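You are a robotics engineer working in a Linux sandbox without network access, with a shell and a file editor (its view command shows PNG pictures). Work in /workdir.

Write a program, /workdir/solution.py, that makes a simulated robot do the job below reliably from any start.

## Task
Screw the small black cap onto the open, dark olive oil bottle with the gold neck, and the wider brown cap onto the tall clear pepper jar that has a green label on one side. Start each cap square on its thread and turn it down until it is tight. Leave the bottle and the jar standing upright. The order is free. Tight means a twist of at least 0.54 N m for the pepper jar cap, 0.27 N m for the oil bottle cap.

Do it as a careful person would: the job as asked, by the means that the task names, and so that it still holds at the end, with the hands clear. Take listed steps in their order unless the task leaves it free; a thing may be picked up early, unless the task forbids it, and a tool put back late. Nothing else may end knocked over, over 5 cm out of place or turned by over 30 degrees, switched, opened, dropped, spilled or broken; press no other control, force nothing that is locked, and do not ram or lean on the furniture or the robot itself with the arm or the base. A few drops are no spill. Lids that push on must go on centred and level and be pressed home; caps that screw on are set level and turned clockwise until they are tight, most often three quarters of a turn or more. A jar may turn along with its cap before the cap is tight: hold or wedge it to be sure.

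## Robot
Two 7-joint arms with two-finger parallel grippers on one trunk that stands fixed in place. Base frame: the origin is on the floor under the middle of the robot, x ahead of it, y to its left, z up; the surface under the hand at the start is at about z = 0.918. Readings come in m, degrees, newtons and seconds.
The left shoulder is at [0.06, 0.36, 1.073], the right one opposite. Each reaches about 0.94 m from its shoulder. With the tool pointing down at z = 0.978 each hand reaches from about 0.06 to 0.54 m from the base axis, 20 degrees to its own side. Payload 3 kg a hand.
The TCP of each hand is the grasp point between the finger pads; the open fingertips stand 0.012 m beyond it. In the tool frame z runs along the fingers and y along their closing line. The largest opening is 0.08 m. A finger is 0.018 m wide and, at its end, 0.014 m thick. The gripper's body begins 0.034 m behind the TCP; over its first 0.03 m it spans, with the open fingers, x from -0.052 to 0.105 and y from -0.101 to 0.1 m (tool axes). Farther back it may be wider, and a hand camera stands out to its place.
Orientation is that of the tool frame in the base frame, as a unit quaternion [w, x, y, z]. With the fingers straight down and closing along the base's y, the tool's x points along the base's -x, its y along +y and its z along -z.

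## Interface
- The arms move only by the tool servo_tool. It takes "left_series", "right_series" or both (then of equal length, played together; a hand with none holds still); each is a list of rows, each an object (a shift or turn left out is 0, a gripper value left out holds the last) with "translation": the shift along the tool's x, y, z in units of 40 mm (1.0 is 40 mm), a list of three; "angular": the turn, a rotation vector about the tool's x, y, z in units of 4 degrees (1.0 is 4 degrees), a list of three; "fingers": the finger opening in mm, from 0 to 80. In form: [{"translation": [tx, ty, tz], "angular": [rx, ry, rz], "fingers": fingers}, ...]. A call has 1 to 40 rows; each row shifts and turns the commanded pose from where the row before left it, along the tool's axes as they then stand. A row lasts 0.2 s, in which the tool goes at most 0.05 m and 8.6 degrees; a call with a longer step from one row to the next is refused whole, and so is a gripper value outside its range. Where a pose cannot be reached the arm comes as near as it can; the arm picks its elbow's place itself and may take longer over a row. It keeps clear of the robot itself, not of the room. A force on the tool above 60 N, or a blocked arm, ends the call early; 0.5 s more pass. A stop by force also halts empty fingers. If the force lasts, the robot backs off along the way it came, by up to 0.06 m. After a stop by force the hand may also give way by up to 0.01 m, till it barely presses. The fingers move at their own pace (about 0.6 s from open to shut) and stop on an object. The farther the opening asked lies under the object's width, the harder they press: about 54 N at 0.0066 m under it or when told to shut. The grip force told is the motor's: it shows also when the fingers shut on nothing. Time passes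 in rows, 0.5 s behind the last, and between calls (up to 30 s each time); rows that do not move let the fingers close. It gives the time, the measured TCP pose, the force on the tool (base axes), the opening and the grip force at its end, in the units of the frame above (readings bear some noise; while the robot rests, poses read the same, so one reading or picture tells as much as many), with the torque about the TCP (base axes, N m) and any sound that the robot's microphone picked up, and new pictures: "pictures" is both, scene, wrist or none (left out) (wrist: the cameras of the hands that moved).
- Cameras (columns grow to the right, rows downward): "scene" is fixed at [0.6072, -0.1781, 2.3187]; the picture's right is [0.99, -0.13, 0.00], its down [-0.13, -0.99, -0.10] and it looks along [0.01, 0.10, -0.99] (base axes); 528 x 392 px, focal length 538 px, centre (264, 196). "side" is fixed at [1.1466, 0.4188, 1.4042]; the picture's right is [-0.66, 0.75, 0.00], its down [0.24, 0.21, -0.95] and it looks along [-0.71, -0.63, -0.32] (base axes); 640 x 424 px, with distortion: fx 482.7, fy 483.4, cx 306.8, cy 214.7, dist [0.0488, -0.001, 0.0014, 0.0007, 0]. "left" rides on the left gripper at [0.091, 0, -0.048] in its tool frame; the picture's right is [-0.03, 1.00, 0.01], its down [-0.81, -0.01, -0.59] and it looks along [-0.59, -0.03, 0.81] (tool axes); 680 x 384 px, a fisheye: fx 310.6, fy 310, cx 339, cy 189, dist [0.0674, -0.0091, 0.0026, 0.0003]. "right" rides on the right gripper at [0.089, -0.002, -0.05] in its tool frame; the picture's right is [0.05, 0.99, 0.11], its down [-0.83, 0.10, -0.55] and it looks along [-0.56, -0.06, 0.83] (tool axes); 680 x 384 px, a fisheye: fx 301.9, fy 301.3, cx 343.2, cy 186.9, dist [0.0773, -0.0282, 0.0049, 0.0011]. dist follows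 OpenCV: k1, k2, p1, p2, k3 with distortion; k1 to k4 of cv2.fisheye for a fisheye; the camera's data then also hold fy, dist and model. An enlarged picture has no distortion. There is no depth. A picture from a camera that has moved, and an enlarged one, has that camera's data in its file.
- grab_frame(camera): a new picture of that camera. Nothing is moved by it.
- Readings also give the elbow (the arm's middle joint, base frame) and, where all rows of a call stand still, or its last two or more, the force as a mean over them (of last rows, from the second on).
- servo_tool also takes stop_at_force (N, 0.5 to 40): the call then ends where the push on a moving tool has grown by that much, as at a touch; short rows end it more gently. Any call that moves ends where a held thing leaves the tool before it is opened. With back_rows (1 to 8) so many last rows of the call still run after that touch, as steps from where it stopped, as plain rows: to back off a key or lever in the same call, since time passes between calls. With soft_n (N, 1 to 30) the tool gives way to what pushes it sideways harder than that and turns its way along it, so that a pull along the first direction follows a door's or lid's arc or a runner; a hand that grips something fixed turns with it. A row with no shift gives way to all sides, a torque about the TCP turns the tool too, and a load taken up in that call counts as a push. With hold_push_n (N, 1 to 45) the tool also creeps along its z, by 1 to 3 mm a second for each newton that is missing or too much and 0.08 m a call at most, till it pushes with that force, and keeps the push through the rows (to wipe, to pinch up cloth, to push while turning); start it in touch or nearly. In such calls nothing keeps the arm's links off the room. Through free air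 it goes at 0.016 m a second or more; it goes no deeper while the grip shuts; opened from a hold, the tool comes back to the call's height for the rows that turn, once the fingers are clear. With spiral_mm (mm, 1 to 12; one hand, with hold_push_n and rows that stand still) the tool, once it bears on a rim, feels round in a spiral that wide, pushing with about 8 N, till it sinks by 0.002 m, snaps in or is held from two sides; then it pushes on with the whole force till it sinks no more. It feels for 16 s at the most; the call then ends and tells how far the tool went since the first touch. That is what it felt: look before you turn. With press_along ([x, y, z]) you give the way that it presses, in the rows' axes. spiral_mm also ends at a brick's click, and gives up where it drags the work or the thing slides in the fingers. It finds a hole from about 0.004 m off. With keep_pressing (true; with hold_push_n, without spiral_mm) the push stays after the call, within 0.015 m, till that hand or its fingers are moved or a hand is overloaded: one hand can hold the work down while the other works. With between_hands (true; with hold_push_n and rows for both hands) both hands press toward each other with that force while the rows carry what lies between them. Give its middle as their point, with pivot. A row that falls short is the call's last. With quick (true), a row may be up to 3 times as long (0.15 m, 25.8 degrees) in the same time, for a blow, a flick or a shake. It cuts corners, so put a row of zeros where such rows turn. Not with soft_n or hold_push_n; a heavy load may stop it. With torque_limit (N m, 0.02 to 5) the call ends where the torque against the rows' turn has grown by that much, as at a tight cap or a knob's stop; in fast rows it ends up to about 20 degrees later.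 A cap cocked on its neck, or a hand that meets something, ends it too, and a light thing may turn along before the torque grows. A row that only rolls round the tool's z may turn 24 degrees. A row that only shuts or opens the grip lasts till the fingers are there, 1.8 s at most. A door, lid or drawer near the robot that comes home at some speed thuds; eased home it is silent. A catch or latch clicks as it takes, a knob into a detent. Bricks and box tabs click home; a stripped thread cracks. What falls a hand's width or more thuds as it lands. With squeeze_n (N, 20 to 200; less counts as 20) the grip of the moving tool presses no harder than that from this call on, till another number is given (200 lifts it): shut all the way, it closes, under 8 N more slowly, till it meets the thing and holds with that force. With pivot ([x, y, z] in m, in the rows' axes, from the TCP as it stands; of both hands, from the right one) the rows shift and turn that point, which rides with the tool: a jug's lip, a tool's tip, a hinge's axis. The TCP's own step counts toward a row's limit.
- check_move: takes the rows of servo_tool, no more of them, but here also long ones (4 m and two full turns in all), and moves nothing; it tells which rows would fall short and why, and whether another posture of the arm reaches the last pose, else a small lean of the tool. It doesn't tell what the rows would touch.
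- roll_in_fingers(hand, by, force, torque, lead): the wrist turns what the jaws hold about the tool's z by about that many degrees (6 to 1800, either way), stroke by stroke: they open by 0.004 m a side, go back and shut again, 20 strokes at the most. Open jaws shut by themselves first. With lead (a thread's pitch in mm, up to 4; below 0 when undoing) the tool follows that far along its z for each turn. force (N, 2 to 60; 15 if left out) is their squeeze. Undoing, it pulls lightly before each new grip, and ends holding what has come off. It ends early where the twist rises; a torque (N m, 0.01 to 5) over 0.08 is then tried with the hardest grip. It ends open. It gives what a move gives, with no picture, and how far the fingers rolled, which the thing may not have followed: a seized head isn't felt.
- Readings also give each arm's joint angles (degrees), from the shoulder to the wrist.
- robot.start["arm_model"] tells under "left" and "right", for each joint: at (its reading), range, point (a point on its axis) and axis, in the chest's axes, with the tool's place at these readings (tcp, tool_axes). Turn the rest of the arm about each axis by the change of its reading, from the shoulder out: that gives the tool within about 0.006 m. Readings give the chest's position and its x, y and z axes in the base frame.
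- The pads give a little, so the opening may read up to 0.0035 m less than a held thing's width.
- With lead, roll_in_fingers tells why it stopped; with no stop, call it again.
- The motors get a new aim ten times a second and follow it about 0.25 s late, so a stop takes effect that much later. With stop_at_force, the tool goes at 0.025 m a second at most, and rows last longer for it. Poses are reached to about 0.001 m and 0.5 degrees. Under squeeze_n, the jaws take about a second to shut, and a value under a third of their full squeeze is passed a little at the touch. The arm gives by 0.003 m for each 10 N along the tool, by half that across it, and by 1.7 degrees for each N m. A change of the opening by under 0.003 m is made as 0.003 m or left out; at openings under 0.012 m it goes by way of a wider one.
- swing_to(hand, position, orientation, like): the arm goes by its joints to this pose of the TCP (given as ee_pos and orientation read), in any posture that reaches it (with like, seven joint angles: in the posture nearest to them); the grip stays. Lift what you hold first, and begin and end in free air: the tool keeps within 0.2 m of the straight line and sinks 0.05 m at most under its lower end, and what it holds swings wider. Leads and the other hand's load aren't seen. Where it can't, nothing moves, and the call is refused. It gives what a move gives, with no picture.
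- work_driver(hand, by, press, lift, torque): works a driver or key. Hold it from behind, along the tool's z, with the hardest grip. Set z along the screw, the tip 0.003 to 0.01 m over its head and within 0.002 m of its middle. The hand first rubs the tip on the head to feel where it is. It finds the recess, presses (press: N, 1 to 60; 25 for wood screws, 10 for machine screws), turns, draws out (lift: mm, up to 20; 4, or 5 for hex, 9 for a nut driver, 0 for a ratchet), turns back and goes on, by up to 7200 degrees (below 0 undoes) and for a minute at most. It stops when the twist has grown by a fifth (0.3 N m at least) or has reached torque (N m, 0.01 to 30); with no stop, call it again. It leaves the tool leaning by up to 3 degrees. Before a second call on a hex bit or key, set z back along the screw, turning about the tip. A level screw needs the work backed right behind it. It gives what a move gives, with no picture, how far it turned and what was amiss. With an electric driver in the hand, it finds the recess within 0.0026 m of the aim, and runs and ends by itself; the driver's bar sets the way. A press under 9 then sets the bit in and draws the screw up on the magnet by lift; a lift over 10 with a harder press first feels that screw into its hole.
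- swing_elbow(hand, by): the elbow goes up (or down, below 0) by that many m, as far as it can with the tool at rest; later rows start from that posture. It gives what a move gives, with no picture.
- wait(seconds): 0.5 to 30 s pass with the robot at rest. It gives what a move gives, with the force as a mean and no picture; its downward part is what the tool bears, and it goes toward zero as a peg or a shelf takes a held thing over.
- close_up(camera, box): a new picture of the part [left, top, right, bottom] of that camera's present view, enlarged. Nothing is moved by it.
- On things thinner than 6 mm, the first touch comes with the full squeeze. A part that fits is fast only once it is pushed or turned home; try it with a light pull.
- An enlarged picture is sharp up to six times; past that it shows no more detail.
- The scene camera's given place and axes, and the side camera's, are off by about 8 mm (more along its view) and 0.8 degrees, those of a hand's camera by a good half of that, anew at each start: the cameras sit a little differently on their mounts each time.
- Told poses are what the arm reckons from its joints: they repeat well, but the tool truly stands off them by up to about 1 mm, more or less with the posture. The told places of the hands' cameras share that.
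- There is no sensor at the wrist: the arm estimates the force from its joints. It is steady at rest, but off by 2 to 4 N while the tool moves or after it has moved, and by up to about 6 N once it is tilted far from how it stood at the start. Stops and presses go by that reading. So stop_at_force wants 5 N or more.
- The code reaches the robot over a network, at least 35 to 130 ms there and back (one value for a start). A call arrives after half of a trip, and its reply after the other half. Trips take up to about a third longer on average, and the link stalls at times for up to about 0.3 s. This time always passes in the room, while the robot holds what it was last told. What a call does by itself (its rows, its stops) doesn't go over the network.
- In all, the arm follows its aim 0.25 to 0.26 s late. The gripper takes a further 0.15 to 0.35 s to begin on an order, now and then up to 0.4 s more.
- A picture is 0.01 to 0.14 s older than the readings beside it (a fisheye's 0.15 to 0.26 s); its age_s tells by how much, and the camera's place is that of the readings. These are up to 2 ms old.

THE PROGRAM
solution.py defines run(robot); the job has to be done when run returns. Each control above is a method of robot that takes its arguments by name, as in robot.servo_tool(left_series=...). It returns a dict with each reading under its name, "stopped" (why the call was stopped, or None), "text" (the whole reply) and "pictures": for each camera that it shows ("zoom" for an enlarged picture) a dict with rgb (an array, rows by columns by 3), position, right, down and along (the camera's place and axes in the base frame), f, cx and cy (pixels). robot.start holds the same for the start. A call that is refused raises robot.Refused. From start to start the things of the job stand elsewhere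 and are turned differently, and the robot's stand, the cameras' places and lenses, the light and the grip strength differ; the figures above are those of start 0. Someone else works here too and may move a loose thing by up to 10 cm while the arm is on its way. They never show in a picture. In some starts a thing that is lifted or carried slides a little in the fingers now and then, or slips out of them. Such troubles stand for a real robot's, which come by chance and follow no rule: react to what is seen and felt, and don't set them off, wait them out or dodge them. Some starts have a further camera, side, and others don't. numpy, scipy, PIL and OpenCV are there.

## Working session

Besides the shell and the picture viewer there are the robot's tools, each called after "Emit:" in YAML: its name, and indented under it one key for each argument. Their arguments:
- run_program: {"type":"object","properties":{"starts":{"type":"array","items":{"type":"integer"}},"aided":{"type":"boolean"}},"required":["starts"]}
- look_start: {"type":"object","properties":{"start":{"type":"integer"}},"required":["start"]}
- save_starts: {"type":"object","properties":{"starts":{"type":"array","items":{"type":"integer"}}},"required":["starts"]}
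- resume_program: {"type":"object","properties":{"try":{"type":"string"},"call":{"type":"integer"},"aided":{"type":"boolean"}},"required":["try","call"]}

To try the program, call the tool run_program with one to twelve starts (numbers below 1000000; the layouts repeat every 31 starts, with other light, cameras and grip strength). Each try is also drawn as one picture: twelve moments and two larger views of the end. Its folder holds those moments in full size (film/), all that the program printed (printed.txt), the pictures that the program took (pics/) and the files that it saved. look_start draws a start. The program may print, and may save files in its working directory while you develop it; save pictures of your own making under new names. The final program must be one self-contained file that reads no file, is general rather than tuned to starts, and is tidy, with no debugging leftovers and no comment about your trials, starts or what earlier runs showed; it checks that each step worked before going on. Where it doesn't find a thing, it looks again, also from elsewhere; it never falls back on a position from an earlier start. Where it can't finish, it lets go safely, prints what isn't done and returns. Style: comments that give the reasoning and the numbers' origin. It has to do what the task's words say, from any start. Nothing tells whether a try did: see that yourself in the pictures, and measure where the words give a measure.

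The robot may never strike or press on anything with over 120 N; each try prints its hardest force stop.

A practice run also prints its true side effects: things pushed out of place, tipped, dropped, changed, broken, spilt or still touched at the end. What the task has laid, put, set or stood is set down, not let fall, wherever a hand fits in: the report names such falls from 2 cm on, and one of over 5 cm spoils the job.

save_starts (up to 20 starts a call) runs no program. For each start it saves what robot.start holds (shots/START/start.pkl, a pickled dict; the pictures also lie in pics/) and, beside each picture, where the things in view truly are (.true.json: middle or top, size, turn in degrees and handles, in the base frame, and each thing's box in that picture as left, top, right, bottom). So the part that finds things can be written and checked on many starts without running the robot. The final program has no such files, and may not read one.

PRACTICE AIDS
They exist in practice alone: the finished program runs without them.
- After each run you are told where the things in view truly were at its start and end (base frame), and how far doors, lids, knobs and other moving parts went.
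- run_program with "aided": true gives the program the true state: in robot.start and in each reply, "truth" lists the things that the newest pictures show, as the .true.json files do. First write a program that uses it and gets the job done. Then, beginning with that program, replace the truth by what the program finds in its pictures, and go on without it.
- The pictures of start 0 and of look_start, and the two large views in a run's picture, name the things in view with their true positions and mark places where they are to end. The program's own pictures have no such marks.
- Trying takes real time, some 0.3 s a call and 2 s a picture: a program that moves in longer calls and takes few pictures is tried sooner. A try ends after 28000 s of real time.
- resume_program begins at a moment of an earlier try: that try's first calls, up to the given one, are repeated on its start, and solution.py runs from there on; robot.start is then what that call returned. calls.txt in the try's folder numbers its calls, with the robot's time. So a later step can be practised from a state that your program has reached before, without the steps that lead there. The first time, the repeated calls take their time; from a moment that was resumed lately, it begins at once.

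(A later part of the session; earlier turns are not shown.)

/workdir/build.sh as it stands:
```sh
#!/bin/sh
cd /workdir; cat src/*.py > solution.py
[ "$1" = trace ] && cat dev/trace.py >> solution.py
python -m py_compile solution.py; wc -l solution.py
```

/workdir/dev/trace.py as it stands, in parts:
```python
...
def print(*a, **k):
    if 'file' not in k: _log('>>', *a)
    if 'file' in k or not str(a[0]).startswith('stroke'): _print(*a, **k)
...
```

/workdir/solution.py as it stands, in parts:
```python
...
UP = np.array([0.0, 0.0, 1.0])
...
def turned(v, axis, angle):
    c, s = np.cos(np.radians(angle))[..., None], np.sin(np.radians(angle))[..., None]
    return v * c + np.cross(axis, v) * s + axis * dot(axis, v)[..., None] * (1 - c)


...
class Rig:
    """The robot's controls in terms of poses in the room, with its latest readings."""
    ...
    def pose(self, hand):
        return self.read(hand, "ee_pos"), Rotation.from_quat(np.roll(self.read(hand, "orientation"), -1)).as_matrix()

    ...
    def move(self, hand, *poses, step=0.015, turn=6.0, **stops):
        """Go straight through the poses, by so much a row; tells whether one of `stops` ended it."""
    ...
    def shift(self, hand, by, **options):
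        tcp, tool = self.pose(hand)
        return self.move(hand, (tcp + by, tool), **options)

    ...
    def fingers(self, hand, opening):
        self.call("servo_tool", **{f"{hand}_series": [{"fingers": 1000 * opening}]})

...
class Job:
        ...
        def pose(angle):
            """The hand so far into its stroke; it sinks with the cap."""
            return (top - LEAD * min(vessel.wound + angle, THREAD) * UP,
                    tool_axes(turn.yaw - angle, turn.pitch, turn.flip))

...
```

```bash
cd /workdir && cat dev/ed.py; cat dev/trace.py; cat dev/p_drop2.py; tail -60 solution.py; ls runs | tail -12; ls dev
```

```text
def sub(name,*pairs):
    p='/workdir/src/'+name; s=open(p).read()
    for old,new in zip(pairs[::2],pairs[1::2]):
        if isinstance(old,tuple): i=s.index(old[0]); old=s[i:s.index(old[1],i)]
        assert s.count(old)==1,(name,old[:60],s.count(old)); s=s.replace(old,new)
    open(p,'w').write(s)


# ======================= DEV ONLY =======================
import pickle, time, traceback, os
np.set_printoptions(precision=4, suppress=True, linewidth=200)
_LOG = open('log.txt', 'w'); _T0 = time.time(); _TRUTH = {}; _N = [0]; _FITS = []; _RIG = []
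_NAMES = {'oil bottle': 'olive oil bottle', 'pepper jar': 'pepper jar', 'black cap': 'oil bottle cap', 'brown cap': 'pepper jar cap'}
def _log(*a): print('%4.0f' % (time.time() - _T0), *a, file=_LOG, flush=True)
_call = Rig.call
def _call2(self, control, **a):
    _RIG[:] = [self]
    r = _call(self, control, **a); _N[0] += 1
    if control == 'grab_frame' or a.get('pictures'):
        _TRUTH.clear()
        for t in self.now.get('truth', []): _TRUTH[t['name']] = t
    if control in ('servo_tool', 'swing_to'):
        h = a.get('hand') or ('left' if 'left_series' in a else 'right'); o = OTHER[h]
        extra = [l for l in self.now['text'].split('\n') if not l.startswith(('left', 'right', 't:', 'chest'))]
        _log('  #%d t%.0f' % (_N[0], self.now['t']), control[:5], h[0], len(a.get(h + '_series', [])), {k: round(v, 2) for k, v in a.items() if k in ('stop_at_force', 'torque_limit')} or '',
             self.read(h, 'ee_pos'), 'yaw %.1f' % bearing(self.pose(h)[1][:, 1]), 'F', self.now[h + '_ft_force'], 'Tz', self.now[h + '_torque'][2], 'oF', self.now[o + '_ft_force'], 'oTz', self.now[o + '_torque'][2],
             'gap', self.now[h + '_finger_gap'], self.now[h + '_gripper_force'],
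             'dq %.0f' % abs(self.read(h, 'joint angles') - a['like']).max() if 'like' in a else '', self.read(h, 'joint angles').round().tolist() if r and 'blocked' in r else '', r or '', ' '.join(extra)[:200])
    return r
Rig.call = _call2
_vinit = View.__init__
def _vinit2(self, picture, *a): _vinit(self, picture, *a); self.picture = picture
View.__init__ = _vinit2
def _pack(v): return dict(picture={k: x for k, x in v.picture.items() if k != 'rgb'}, hand=v.hand, pose=v.hand_pose, png=cv2.imencode('.png', np.dstack([v.rgb, np.uint8(v.free * 255 + .5)]))[1])
_cal = calibrate
def calibrate(views):
    m = _cal(views); _log('mounts', m)
    pickle.dump(dict(views=[_pack(v) for v in views], mounts=m), open('survey%d.pkl' % _N[0], 'wb'))
    return m
_fit = Thing.fit; _depth = [0]
def _err(self, r):
    t = _TRUTH.get(_NAMES.get(self.name))
    return '' if not t else 'ERR %s yaw %.1f tilt %s' % (((r[0] - np.r_[t['centre'][:2], t['foot_top_z'][0]]) * 1000).round(1), wrap(r[1] - t['yaw']), t['tilt'])
def _fit2(self, views, pos, yaw, *a, **k):
    r = _fit(self, views, pos, yaw, *a, **k)
    if not _depth[0]:
        _log('fit', self.name, len(views), r[0], 'moved', ((r[0] - pos) * 1000).round(1), 'yaw %.1f share %.2f' % r[1:3], _err(self, r))
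        if len(views) < 5:
            _FITS.append(dict(name=self.name, view=_pack(views[-1]), mount=_RIG[0].mounts[views[-1].hand], pos=pos, yaw=yaw, out=r, truth=dict(_TRUTH), n=_N[0], pose=_RIG[0].pose(views[-1].hand), gap=_RIG[0].read(views[-1].hand, 'finger_gap')))
    return r
Thing.fit = _fit2
_locate = Thing.locate
def _locate2(self, *a, **k):
    _depth[0] += 1; r = _locate(self, *a, **k); _depth[0] -= 1
    _log('locate', self.name, r[0], 'yaw %.1f share %.2f' % r[1:3], _err(self, r)); return r
Thing.locate = _locate2
_risen = Thing.risen
def _risen2(self, view, pos, rises):
    _depth[0] += 1; r = _risen(self, view, pos, rises); sh = self.fit([view], r, self.yaw, .0003)[2]; _depth[0] -= 1
    _log('fit risen', self.name, r, 'moved', ((r - pos) * 1000).round(1), 'share %.2f' % sh, _err(self, (r, self.yaw)))
    _FITS.append(dict(name=self.name, view=_pack(view), mount=_RIG[0].mounts[view.hand], pos=pos, yaw=self.yaw, out=(r, self.yaw, sh), truth=dict(_TRUTH), n=_N[0], pose=_RIG[0].pose(view.hand), gap=_RIG[0].read(view.hand, 'finger_gap')))
    return r
Thing.risen = _risen2
def _g(o): return '[%s y%.0f p%.0f f%d h%.3f c%.1f %s]' % (o.hand[0], wrap(o.yaw), o.pitch, o.flip, o.offset[2], o.cost, getattr(o, 'stroke', '')) if isinstance(o, Options) else getattr(o, 'name', o if np.ndim(o) == 0 else o[-1])
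def _wrap(name):
    f = getattr(Job, name)
    def g(self, *a, **k):
        _log('==', name.upper(), *[_g(x) for x in a]); r = f(self, *a, **k)
        if name == 'survey': pickle.dump((self.planner.room.heights, self.planner.room.bare, self.planner.room.counter, [(t.pos, t.yaw) for t in self.planner.room.things]), open('room%d.pkl' % _N[0], 'wb'))
        return r
    setattr(Job, name, g)
for _n in ('survey', 'take', 'carry', 'seat', 'tighten', 'make_room', 'withdraw', 'lay_down'): _wrap(_n)
_tinit = Trouble.__init__
def _tinit2(self, *a): _tinit(self, *a); _log('!! TROUBLE', *a)
Trouble.__init__ = _tinit2
_print = print
def print(*a, **k):
    if 'file' not in k: _log('>>', *a)
    if 'file' in k or not str(a[0]).startswith('stroke'): _print(*a, **k)
_run = run
def run(robot):
    try: _run(robot)
    except Exception: print(traceback.format_exc()[-900:])
    pickle.dump(_FITS, open('fits.pkl', 'wb')); print('calls', _N[0], 'real %.0f' % (time.time() - _T0))


# DEV: practice the recoveries: each cap is first turned over; then the brown one is let go on the rim once
_seat = Job.seat; _done = set()
def _seat2(self, vessel):
    if vessel not in _done:
        _done.add(vessel); _log('== FLIP'); self.turn_over(vessel.cap); vessel.cap.suspect = True; self.lay_down(vessel.cap); return
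    _seat(self, vessel)
Job.seat = _seat2
_to = Job.turn_over; _flips = []
def _to2(self, cap):
    was = _g(cap.grasp); _to(self, cap); _flips.append(cap.name); h = str(cap.grasp.hand); self.rig.call('grab_frame', camera=h); t = _TRUTH.get(_NAMES[cap.name])
    print('flip', was, h, t and ((((t['centre'] - self.rig.pose(h)[0]) @ self.rig.pose(h)[1]) * 1000).round(), t['tilt']))
Job.turn_over = _to2
_ll = Job.lower_level
def _ll2(self, hand, vessel, tcp, tool):
    if vessel.roomy and _flips.count('brown cap') == 2 and 1 not in _done:
        _done.add(1); r = np.random.default_rng(); off = heading(r.uniform(0, 360)) * r.uniform(.007, .01) + r.uniform(.001, .006) * UP
        self.rig.move(hand, (tcp + off, tool)); self.rig.fingers(hand, .08); self.rig.call('wait', seconds=2); self.leave2(hand, vessel)
        self.rig.call('grab_frame', camera=hand); t = _TRUTH.get('pepper jar cap')
        print('drop', (off * 1000).round(), t and (((t['centre'] - vessel.pos) * 1000).round(), t['tilt'])); raise Trouble('practice drop')
    return _ll(self, hand, vessel, tcp, tool)
Job.lower_level = _ll2
def _leave2(self, hand, vessel): vessel.cap.grasp = None; self.leave(hand)
Job.leave2 = _leave2
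PATIENCE = 5
            self.tighten(vessel)
        elif vessel.cap.tilt:  # laid on the counter, it is level again
            self.pick_up(vessel, self.planner.retrieving(vessel)[1])
            self.lay_down(vessel.cap)
        else:
            self.pick_up(vessel, self.planner.capping(vessel)[1][0])
        return True

    def withdraw(self):
        """Get both hands clear, as far as that goes."""
        for cap in self.caps:
            if cap.grasp is not None and not self.rig.holds(cap.grasp.hand, cap.grasp.width):
                cap.grasp, cap.suspect = None, True
        for hand in reversed(list(self.engaged)):
            with suppress(Trouble):
                self.leave(hand)
        for hand in sorted(HANDS, key=lambda hand: -self.rig.pose(hand)[0][2]) if self.planner else ():
            with suppress(Trouble):
                self.go(hand, REST)

    def left_to_do(self):
        return ([f"the {vessel.cap.name} is not tight on the {vessel.name}" for vessel in self.vessels
                 if not vessel.tight] + [f"the {vessel.name} is not back in its place" for vessel in self.away])


def run(robot):
    job, idle = Job(robot), 0  # idle: surveys in a row that showed nothing to get on with
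    for elsewhere in np.resize((0, 0.3, 1), 2 * PATIENCE):
        try:
            job.current, idle = None, idle + 1
            job.survey(STATIONS + elsewhere * ELSEWHERE)
            for _ in range(20):  # twice what the job takes
                if not job.step():
                    break
        except Trouble as trouble:
            print(f"Looking again, since {trouble}.")
            if job.current:
                job.current.failures, idle = job.current.failures + 1, 0
        except Caught as caught:
            print("Not done:", "; ".join(job.left_to_do() + [str(caught)]))
            return
        job.withdraw()
        if not job.left_to_do():
            return
        if idle > 4:
            break
    for cap in job.held("left") + job.held("right"):
        with suppress(Trouble):
            job.lay_down(cap)
    job.withdraw()
    print("Not done:", "; ".join(job.left_to_do()))


def run(robot):
    np.set_printoptions(precision=4, suppress=True)
    rig = Rig(robot)
    def show(tag):
        T = [t for t in robot.grab_frame(camera='right')['truth'] if t['name'] == 'oil bottle cap']
        print(tag, rig.pose('right')[0], rig.now['right_finger_gap'], [(t['centre'], t['tilt']) for t in T])
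    show('start'); rig.fingers('right', .0544); show('open'); rig.shift('right', .028 * UP, step=.012); show('up'); rig.shift('right', .05 * UP, step=.012); show('up2')
067_start8385
068_start1
068_start13
068_start24
068_start26
068_start30
068_start5
069_start1
069_start12
069_start13
069_start26
070_start13
base.py
cache.py
e1.py
e2.py
e3.py
e4.py
e5.py
e5b.py
e6.py
e7.py
e8.py
e9.py
ed.py
ends.py
kin.py
lg.sh
lib.py
maps.py
orbit.py
p_drop.py
p_drop2.py
p_free.py
p_head.py
p_play.py
p_probe.py
p_probe2.py
p_rel.py
p_x.py
pecks.py
pl.sh
rooms.py
sheet.py
sim.py
slips.py
t1.py
t10.py
t11.py
t12.py
t13.py
t14.py
t15.py
t16.py
t17.py
t18.py
t19.py
t2.py
t20.py
t21.py
t22.py
t24.py
t25.py
t26.py
t27.py
t28.py
t29.py
t3.py
t30.py
t31.py
t32.py
t33.py
t34.py
t35.py
t4.py
t40.py
t41.py
t42.py
t5.py
t50.py
t51.py
t52.py
t53.py
t54.py
t55.py
t56.py
t57.py
t58.py
t6.py
t7.py
t8.py
t9.py
trace.py
zs.py
```

```bash
cd /workdir && cat runs/070_start13/printed.txt; ls runs/070_start13 runs/070_start13/pics; grep -n "#16[0-9] \|#17[0-5] \|== " runs/069_start13/log.txt | cut -c1-220 | sed -n 1,60p
```

```text
start [0.6702 0.0695 0.9216] 0.03 [([0.671, 0.069, 0.915], 2)]
open [0.6702 0.0695 0.9216] 0.054 [([0.674, 0.058, 0.915], 2)]
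up [0.6704 0.0692 0.9492] 0.054 [([0.674, 0.058, 0.943], 1)]
up2 [0.671  0.0687 0.9996] 0.054 [([0.675, 0.058, 0.993], 1)]
runs/070_start13:
calls.txt
film
film.png
pics
printed.txt
solution.py

runs/070_start13/pics:
198_right.json
198_right.png
200_right.json
200_right.png
202_right.json
202_right.png
204_right.json
204_right.png
1:   0 == SURVEY [ 0.52  0.2   1.48 15.   60.  ]
49: 136 == TAKE black cap [l y-60 p90 f1 h0.015 c2.9 ] 0.054400000000000004
62: 183 == FLIP
77: 226 == LAY_DOWN black cap
88: 263 == TAKE black cap [l y-45 p90 f1 h0.015 c0.3 ] 0.054400000000000004
107: 296 == SEAT oil bottle
186: 489 == LAY_DOWN black cap
187: 492   #161 t256 swing r 0  [0.5426 0.0157 1.4804] yaw 169.0 F [-0.4, 0.7, -1.7] Tz 0.08 oF [0.2, 1.2, 4.2] oTz 0.35 gap 0.03 61.7 dq 4   
188: 494   #162 t257 swing r 0  [0.5409 0.0329 1.4778] yaw 152.2 F [0.1, -0.1, -1.8] Tz 0.16 oF [-1.2, 2.0, 2.8] oTz 0.47 gap 0.03 61.8 dq 4   
189: 498   #163 t259 swing r 0  [ 0.6781 -0.2155  1.4498] yaw 123.4 F [-1.3, -0.1, -1.1] Tz 0.22 oF [-0.9, 1.6, 3.9] oTz 0.36 gap 0.03 61.8 dq 3   
190: 501   #164 t261 swing r 0  [ 0.7091 -0.0466  1.3239] yaw 126.0 F [-0.9, 1.3, 0.0] Tz 0.09 oF [0.1, 0.9, 4.0] oTz 0.24 gap 0.03 61.9 dq 3   
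191: 504   #165 t263 swing r 0  [0.7269 0.024  1.0972] yaw 119.5 F [-0.2, -0.7, 0.5] Tz 0.1 oF [0.3, 1.3, 4.3] oTz 0.22 gap 0.03 62.1 dq 1   
192: 506   #166 t265 swing r 0  [0.6696 0.0702 1.0019] yaw 105.1 F [-0.4, 1.2, 1.2] Tz -0.08 oF [0.6, 1.9, 3.4] oTz 0.16 gap 0.03 62.1 dq 1   
193: 508   #167 t266 servo r 4  [0.6703 0.0695 0.9474] yaw 105.1 F [0.7, 0.4, 1.0] Tz -0.02 oF [0.5, 1.9, 3.3] oTz 0.18 gap 0.03 62.3    
194: 514   #168 t270 servo r 17 {'stop_at_force': 6} [0.6703 0.0694 0.9215] yaw 105.1 F [-0.2, 1.1, 1.0] Tz 0.01 oF [0.4, 2.2, 3.8] oTz 0.22 gap 0.03 61.4   stopped in row 17 (right hand): the force on the tool changed b
195: 516   #169 t271 servo r 1  [0.6703 0.0694 0.9215] yaw 105.1 F [-0.3, 1.0, 0.9] Tz 0.01 oF [0.3, 2.1, 3.7] oTz 0.22 gap 0.054 0.0    
196: 519   #170 t273 servo r 8  [0.6706 0.0692 1.0013] yaw 105.1 F [1.1, 0.6, 0.4] Tz -0.03 oF [0.0, 2.1, 4.0] oTz 0.25 gap 0.054 0.0    
199: 519 == WITHDRAW
200: 522   #171 t275 swing l 0  [0.494  0.1487 1.3836] yaw 84.1 F [0.2, -0.1, 2.9] Tz 0.11 oF [1.5, 1.3, 0.2] oTz -0.05 gap 0.0548 0.0 dq 4   
201: 524   #172 t276 swing l 0  [0.4321 0.2564 1.3908] yaw 83.4 F [-0.4, -2.0, 1.9] Tz 0.11 oF [0.6, 0.4, 1.0] oTz -0.02 gap 0.0548 0.1 dq 0   
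202: 527   #173 t278 swing l 0  [0.3639 0.4138 1.4315] yaw 90.2 F [-0.7, -1.1, 0.4] Tz 0.17 oF [0.8, -0.1, 0.4] oTz 0.01 gap 0.0548 0.1 dq 0   
203: 530   #174 t280 swing r 0  [0.5703 0.0643 1.2431] yaw 105.7 F [-0.8, -0.8, 0.3] Tz 0.09 oF [-1.5, -0.5, 0.9] oTz 0.22 gap 0.054 0.1 dq 5   
204: 533   #175 t281 swing r 0  [ 0.4421 -0.0463  1.4358] yaw 98.1 F [-1.0, -0.6, 0.6] Tz 0.04 oF [-2.1, -0.2, 1.1] oTz 0.22 gap 0.054 0.1 dq 17   
207: 538 == SURVEY [ 0.511  0.224  1.483 21.    58.8  ]
238: 625 == TAKE brown cap [l y-30 p80 f1 h0.016 c0.8 ] 0.08
251: 668 == FLIP
266: 706 == LAY_DOWN brown cap
277: 734 == TAKE brown cap [r y15 p90 f1 h0.015 c1.2 ] 0.08
288: 755 == SEAT pepper jar
371: 939 == LAY_DOWN brown cap
382: 964 == WITHDRAW
390: 976 == SURVEY [ 0.49  0.28  1.49 35.   56.  ]
421:1061 == TAKE brown cap [l y-120 p80 f1 h0.016 c0.7 ] 0.08
434:1106 == SEAT pepper jar
449:1132 == WITHDRAW
453:1137 == SURVEY [ 0.52  0.2   1.48 15.   60.  ]
484:1289 == CARRY pepper jar [r y-28 p75 f-1 h0.187 c0.2 ] [0.43   0.17   0.9055] 0.052
485:1289 == TAKE pepper jar [r y-28 p75 f-1 h0.187 c0.2 ] 0.08
503:1374 == TAKE brown cap [r y90 p70 f1 h0.017 c4.7 ] 0.08
516:1399 == SEAT pepper jar
597:1579 == LAY_DOWN brown cap
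608:1607 == WITHDRAW
617:1621 == SURVEY [ 0.511  0.224  1.483 21.    58.8  ]
648:1708 == TAKE brown cap [l y135 p90 f-1 h0.015 c1.5 ] 0.08
662:1754 == SEAT pepper jar
685:1797 == TIGHTEN pepper jar
686:1797 == TAKE pepper jar [l y-118 p5 f1 h0.130 c0.4 ] 0.08
698:1817 == TAKE brown cap [r y120 p90 f1 h0.015 c1.2 120.0] 0.08
746:1941 == CARRY pepper jar [r y-30 p60 f-1 h0.192 c0.2 ] [ 0.6206 -0.1218  0.9054] 0.027
747:1941 == TAKE pepper jar [r y-30 p60 f-1 h0.192 c0.2 ] 0.08
765:1994 == WITHDRAW
768:1998 == SURVEY [ 0.49  0.28  1.49 35.   56.  ]
797:2084 == WITHDRAW
802:2112 == SURVEY [ 0.52  0.2   1.48 15.   60.  ]
831:2193 == WITHDRAW
836:2222 == SURVEY [ 0.511  0.224  1.483 21.    58.8  ]
865:2306 == WITHDRAW
870:2332 == SURVEY [ 0.49  0.28  1.49 35.   56.  ]
899:2411 == WITHDRAW
904:2436 == WITHDRAW
```

```bash
cd /workdir && ./build.sh && cat >> solution.py <<'EOF'


def run(robot):
    np.set_printoptions(precision=4, suppress=True)
    rig = Rig(robot); h = 'right'
    def show(tag):
        T = [t for t in robot.grab_frame(camera=h)['truth'] if t['name'] == 'oil bottle cap']
        print(tag, rig.pose(h)[0], rig.now['right_finger_gap'], rig.now['right_ft_force'], [(t['centre'], t['tilt']) for t in T])
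        return T[0]['centre'][2] > .92
    tcp, tool = rig.pose(h)
    def stuck(tag):
        rig.move(h, (tcp + .012 * UP, tool)); r = show(tag)
        rig.move(h, (tcp + .001 * UP, tool), step=.004); return r
    rig.fingers(h, .0544)
    if not stuck('open'): return
    rig.fingers(h, 0); rig.fingers(h, .0544)
    if not stuck('reclose'): return
    rig.shift(h, -.004 * UP, step=.001, stop_at_force=20); show('pressed')
    if not stuck('press'): return
    for lean in (5, 7, 9, 11, 13):
        rocked = [(tcp, turned(tool.T, tool[:, 0], l).T) for l in lean * np.array([1.0, -1, 0])]
        for p in rocked:
            s = rig.move(h, p, turn=3, stop_at_force=25); print(s, rig.now['right_ft_force'])
        if not stuck('rock %d' % lean): return
EOF
```

```text
1820 solution.py
```

Emit:
resume_program:
  try: "069_start13"
  call: 168
  aided: true

```text
start 13: the program ran to its end; ended at 277 s after 9 calls; force stops 0; side effects: the hand isn't clear of oil bottle/cap; picture: runs/071_start13/film.png
truly, at the start (base frame, m): olive oil bottle middle [0.493, -0.042, 1.027], turned -114.0 degrees; pepper jar middle [0.62, -0.121, 1.004], turned 61.0 degrees; vinegar bottle cap middle [0.594, -0.313, 1.166], turned -160.0 degrees; paper bag middle [0.605, -0.307, 1.038]; vinegar bottle middle [0.594, -0.312, 1.039], turned -160.0 degrees; paper towel roll middle [0.562, -0.518, 1.077], turned -163.0 degrees
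truly, at the end (base frame, m): olive oil bottle middle [0.493, -0.041, 1.027], turned -114.0 degrees; pepper jar middle [0.62, -0.121, 1.004], turned 61.0 degrees; oil bottle cap middle [0.671, 0.07, 0.915], turned -75.0 degrees; pepper jar cap middle [0.771, 0.01, 0.917], turned -128.0 degrees; salt jar clasp middle [0.782, 0.337, 0.991], turned to 0.0 degrees (shut 0.0, open 100.0); salt jar middle [0.825, 0.332, 0.942], turned -97.0 degrees; salt jar lid middle [0.824, 0.332, 0.986], turned to -0.0 degrees (shut 0.0, open 125.0); squash half middle [0.962, -0.148, 0.979], turned -122.0 degrees; squash end middle [0.891, -0.232, 0.956], turned -170.0 degrees; carving board middle [1.031, -0.053, 0.925], turned -85.0 degrees; paper bag middle [0.605, -0.307, 1.038]; vinegar bottle middle [0.594, -0.312, 1.039], turned -160.0 degrees; ice cream scoop middle [1.064, 0.005, 0.961], turned -145.0 degrees; squash end middle [0.954, -0.253, 0.956], turned -132.0 degrees
truly, parts that move: salt jar clasp turns from 0 (shut) to 100 (open) degrees: 0 at the start, 0 to 0 on the way, 0 at the end; salt jar lid turns from 0 (shut) to 125 (open) degrees: -0 at the start, -0 to -0 on the way, -0 at the end
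open [0.6704 0.0693 0.9337] 0.054 [0.0, 0.3, -0.6] [([0.674, 0.058, 0.927], 1)]
reclose [0.6705 0.0688 0.9339] 0.054 [0.8, 0.3, 0.6] [([0.671, 0.07, 0.915], 0)]
```

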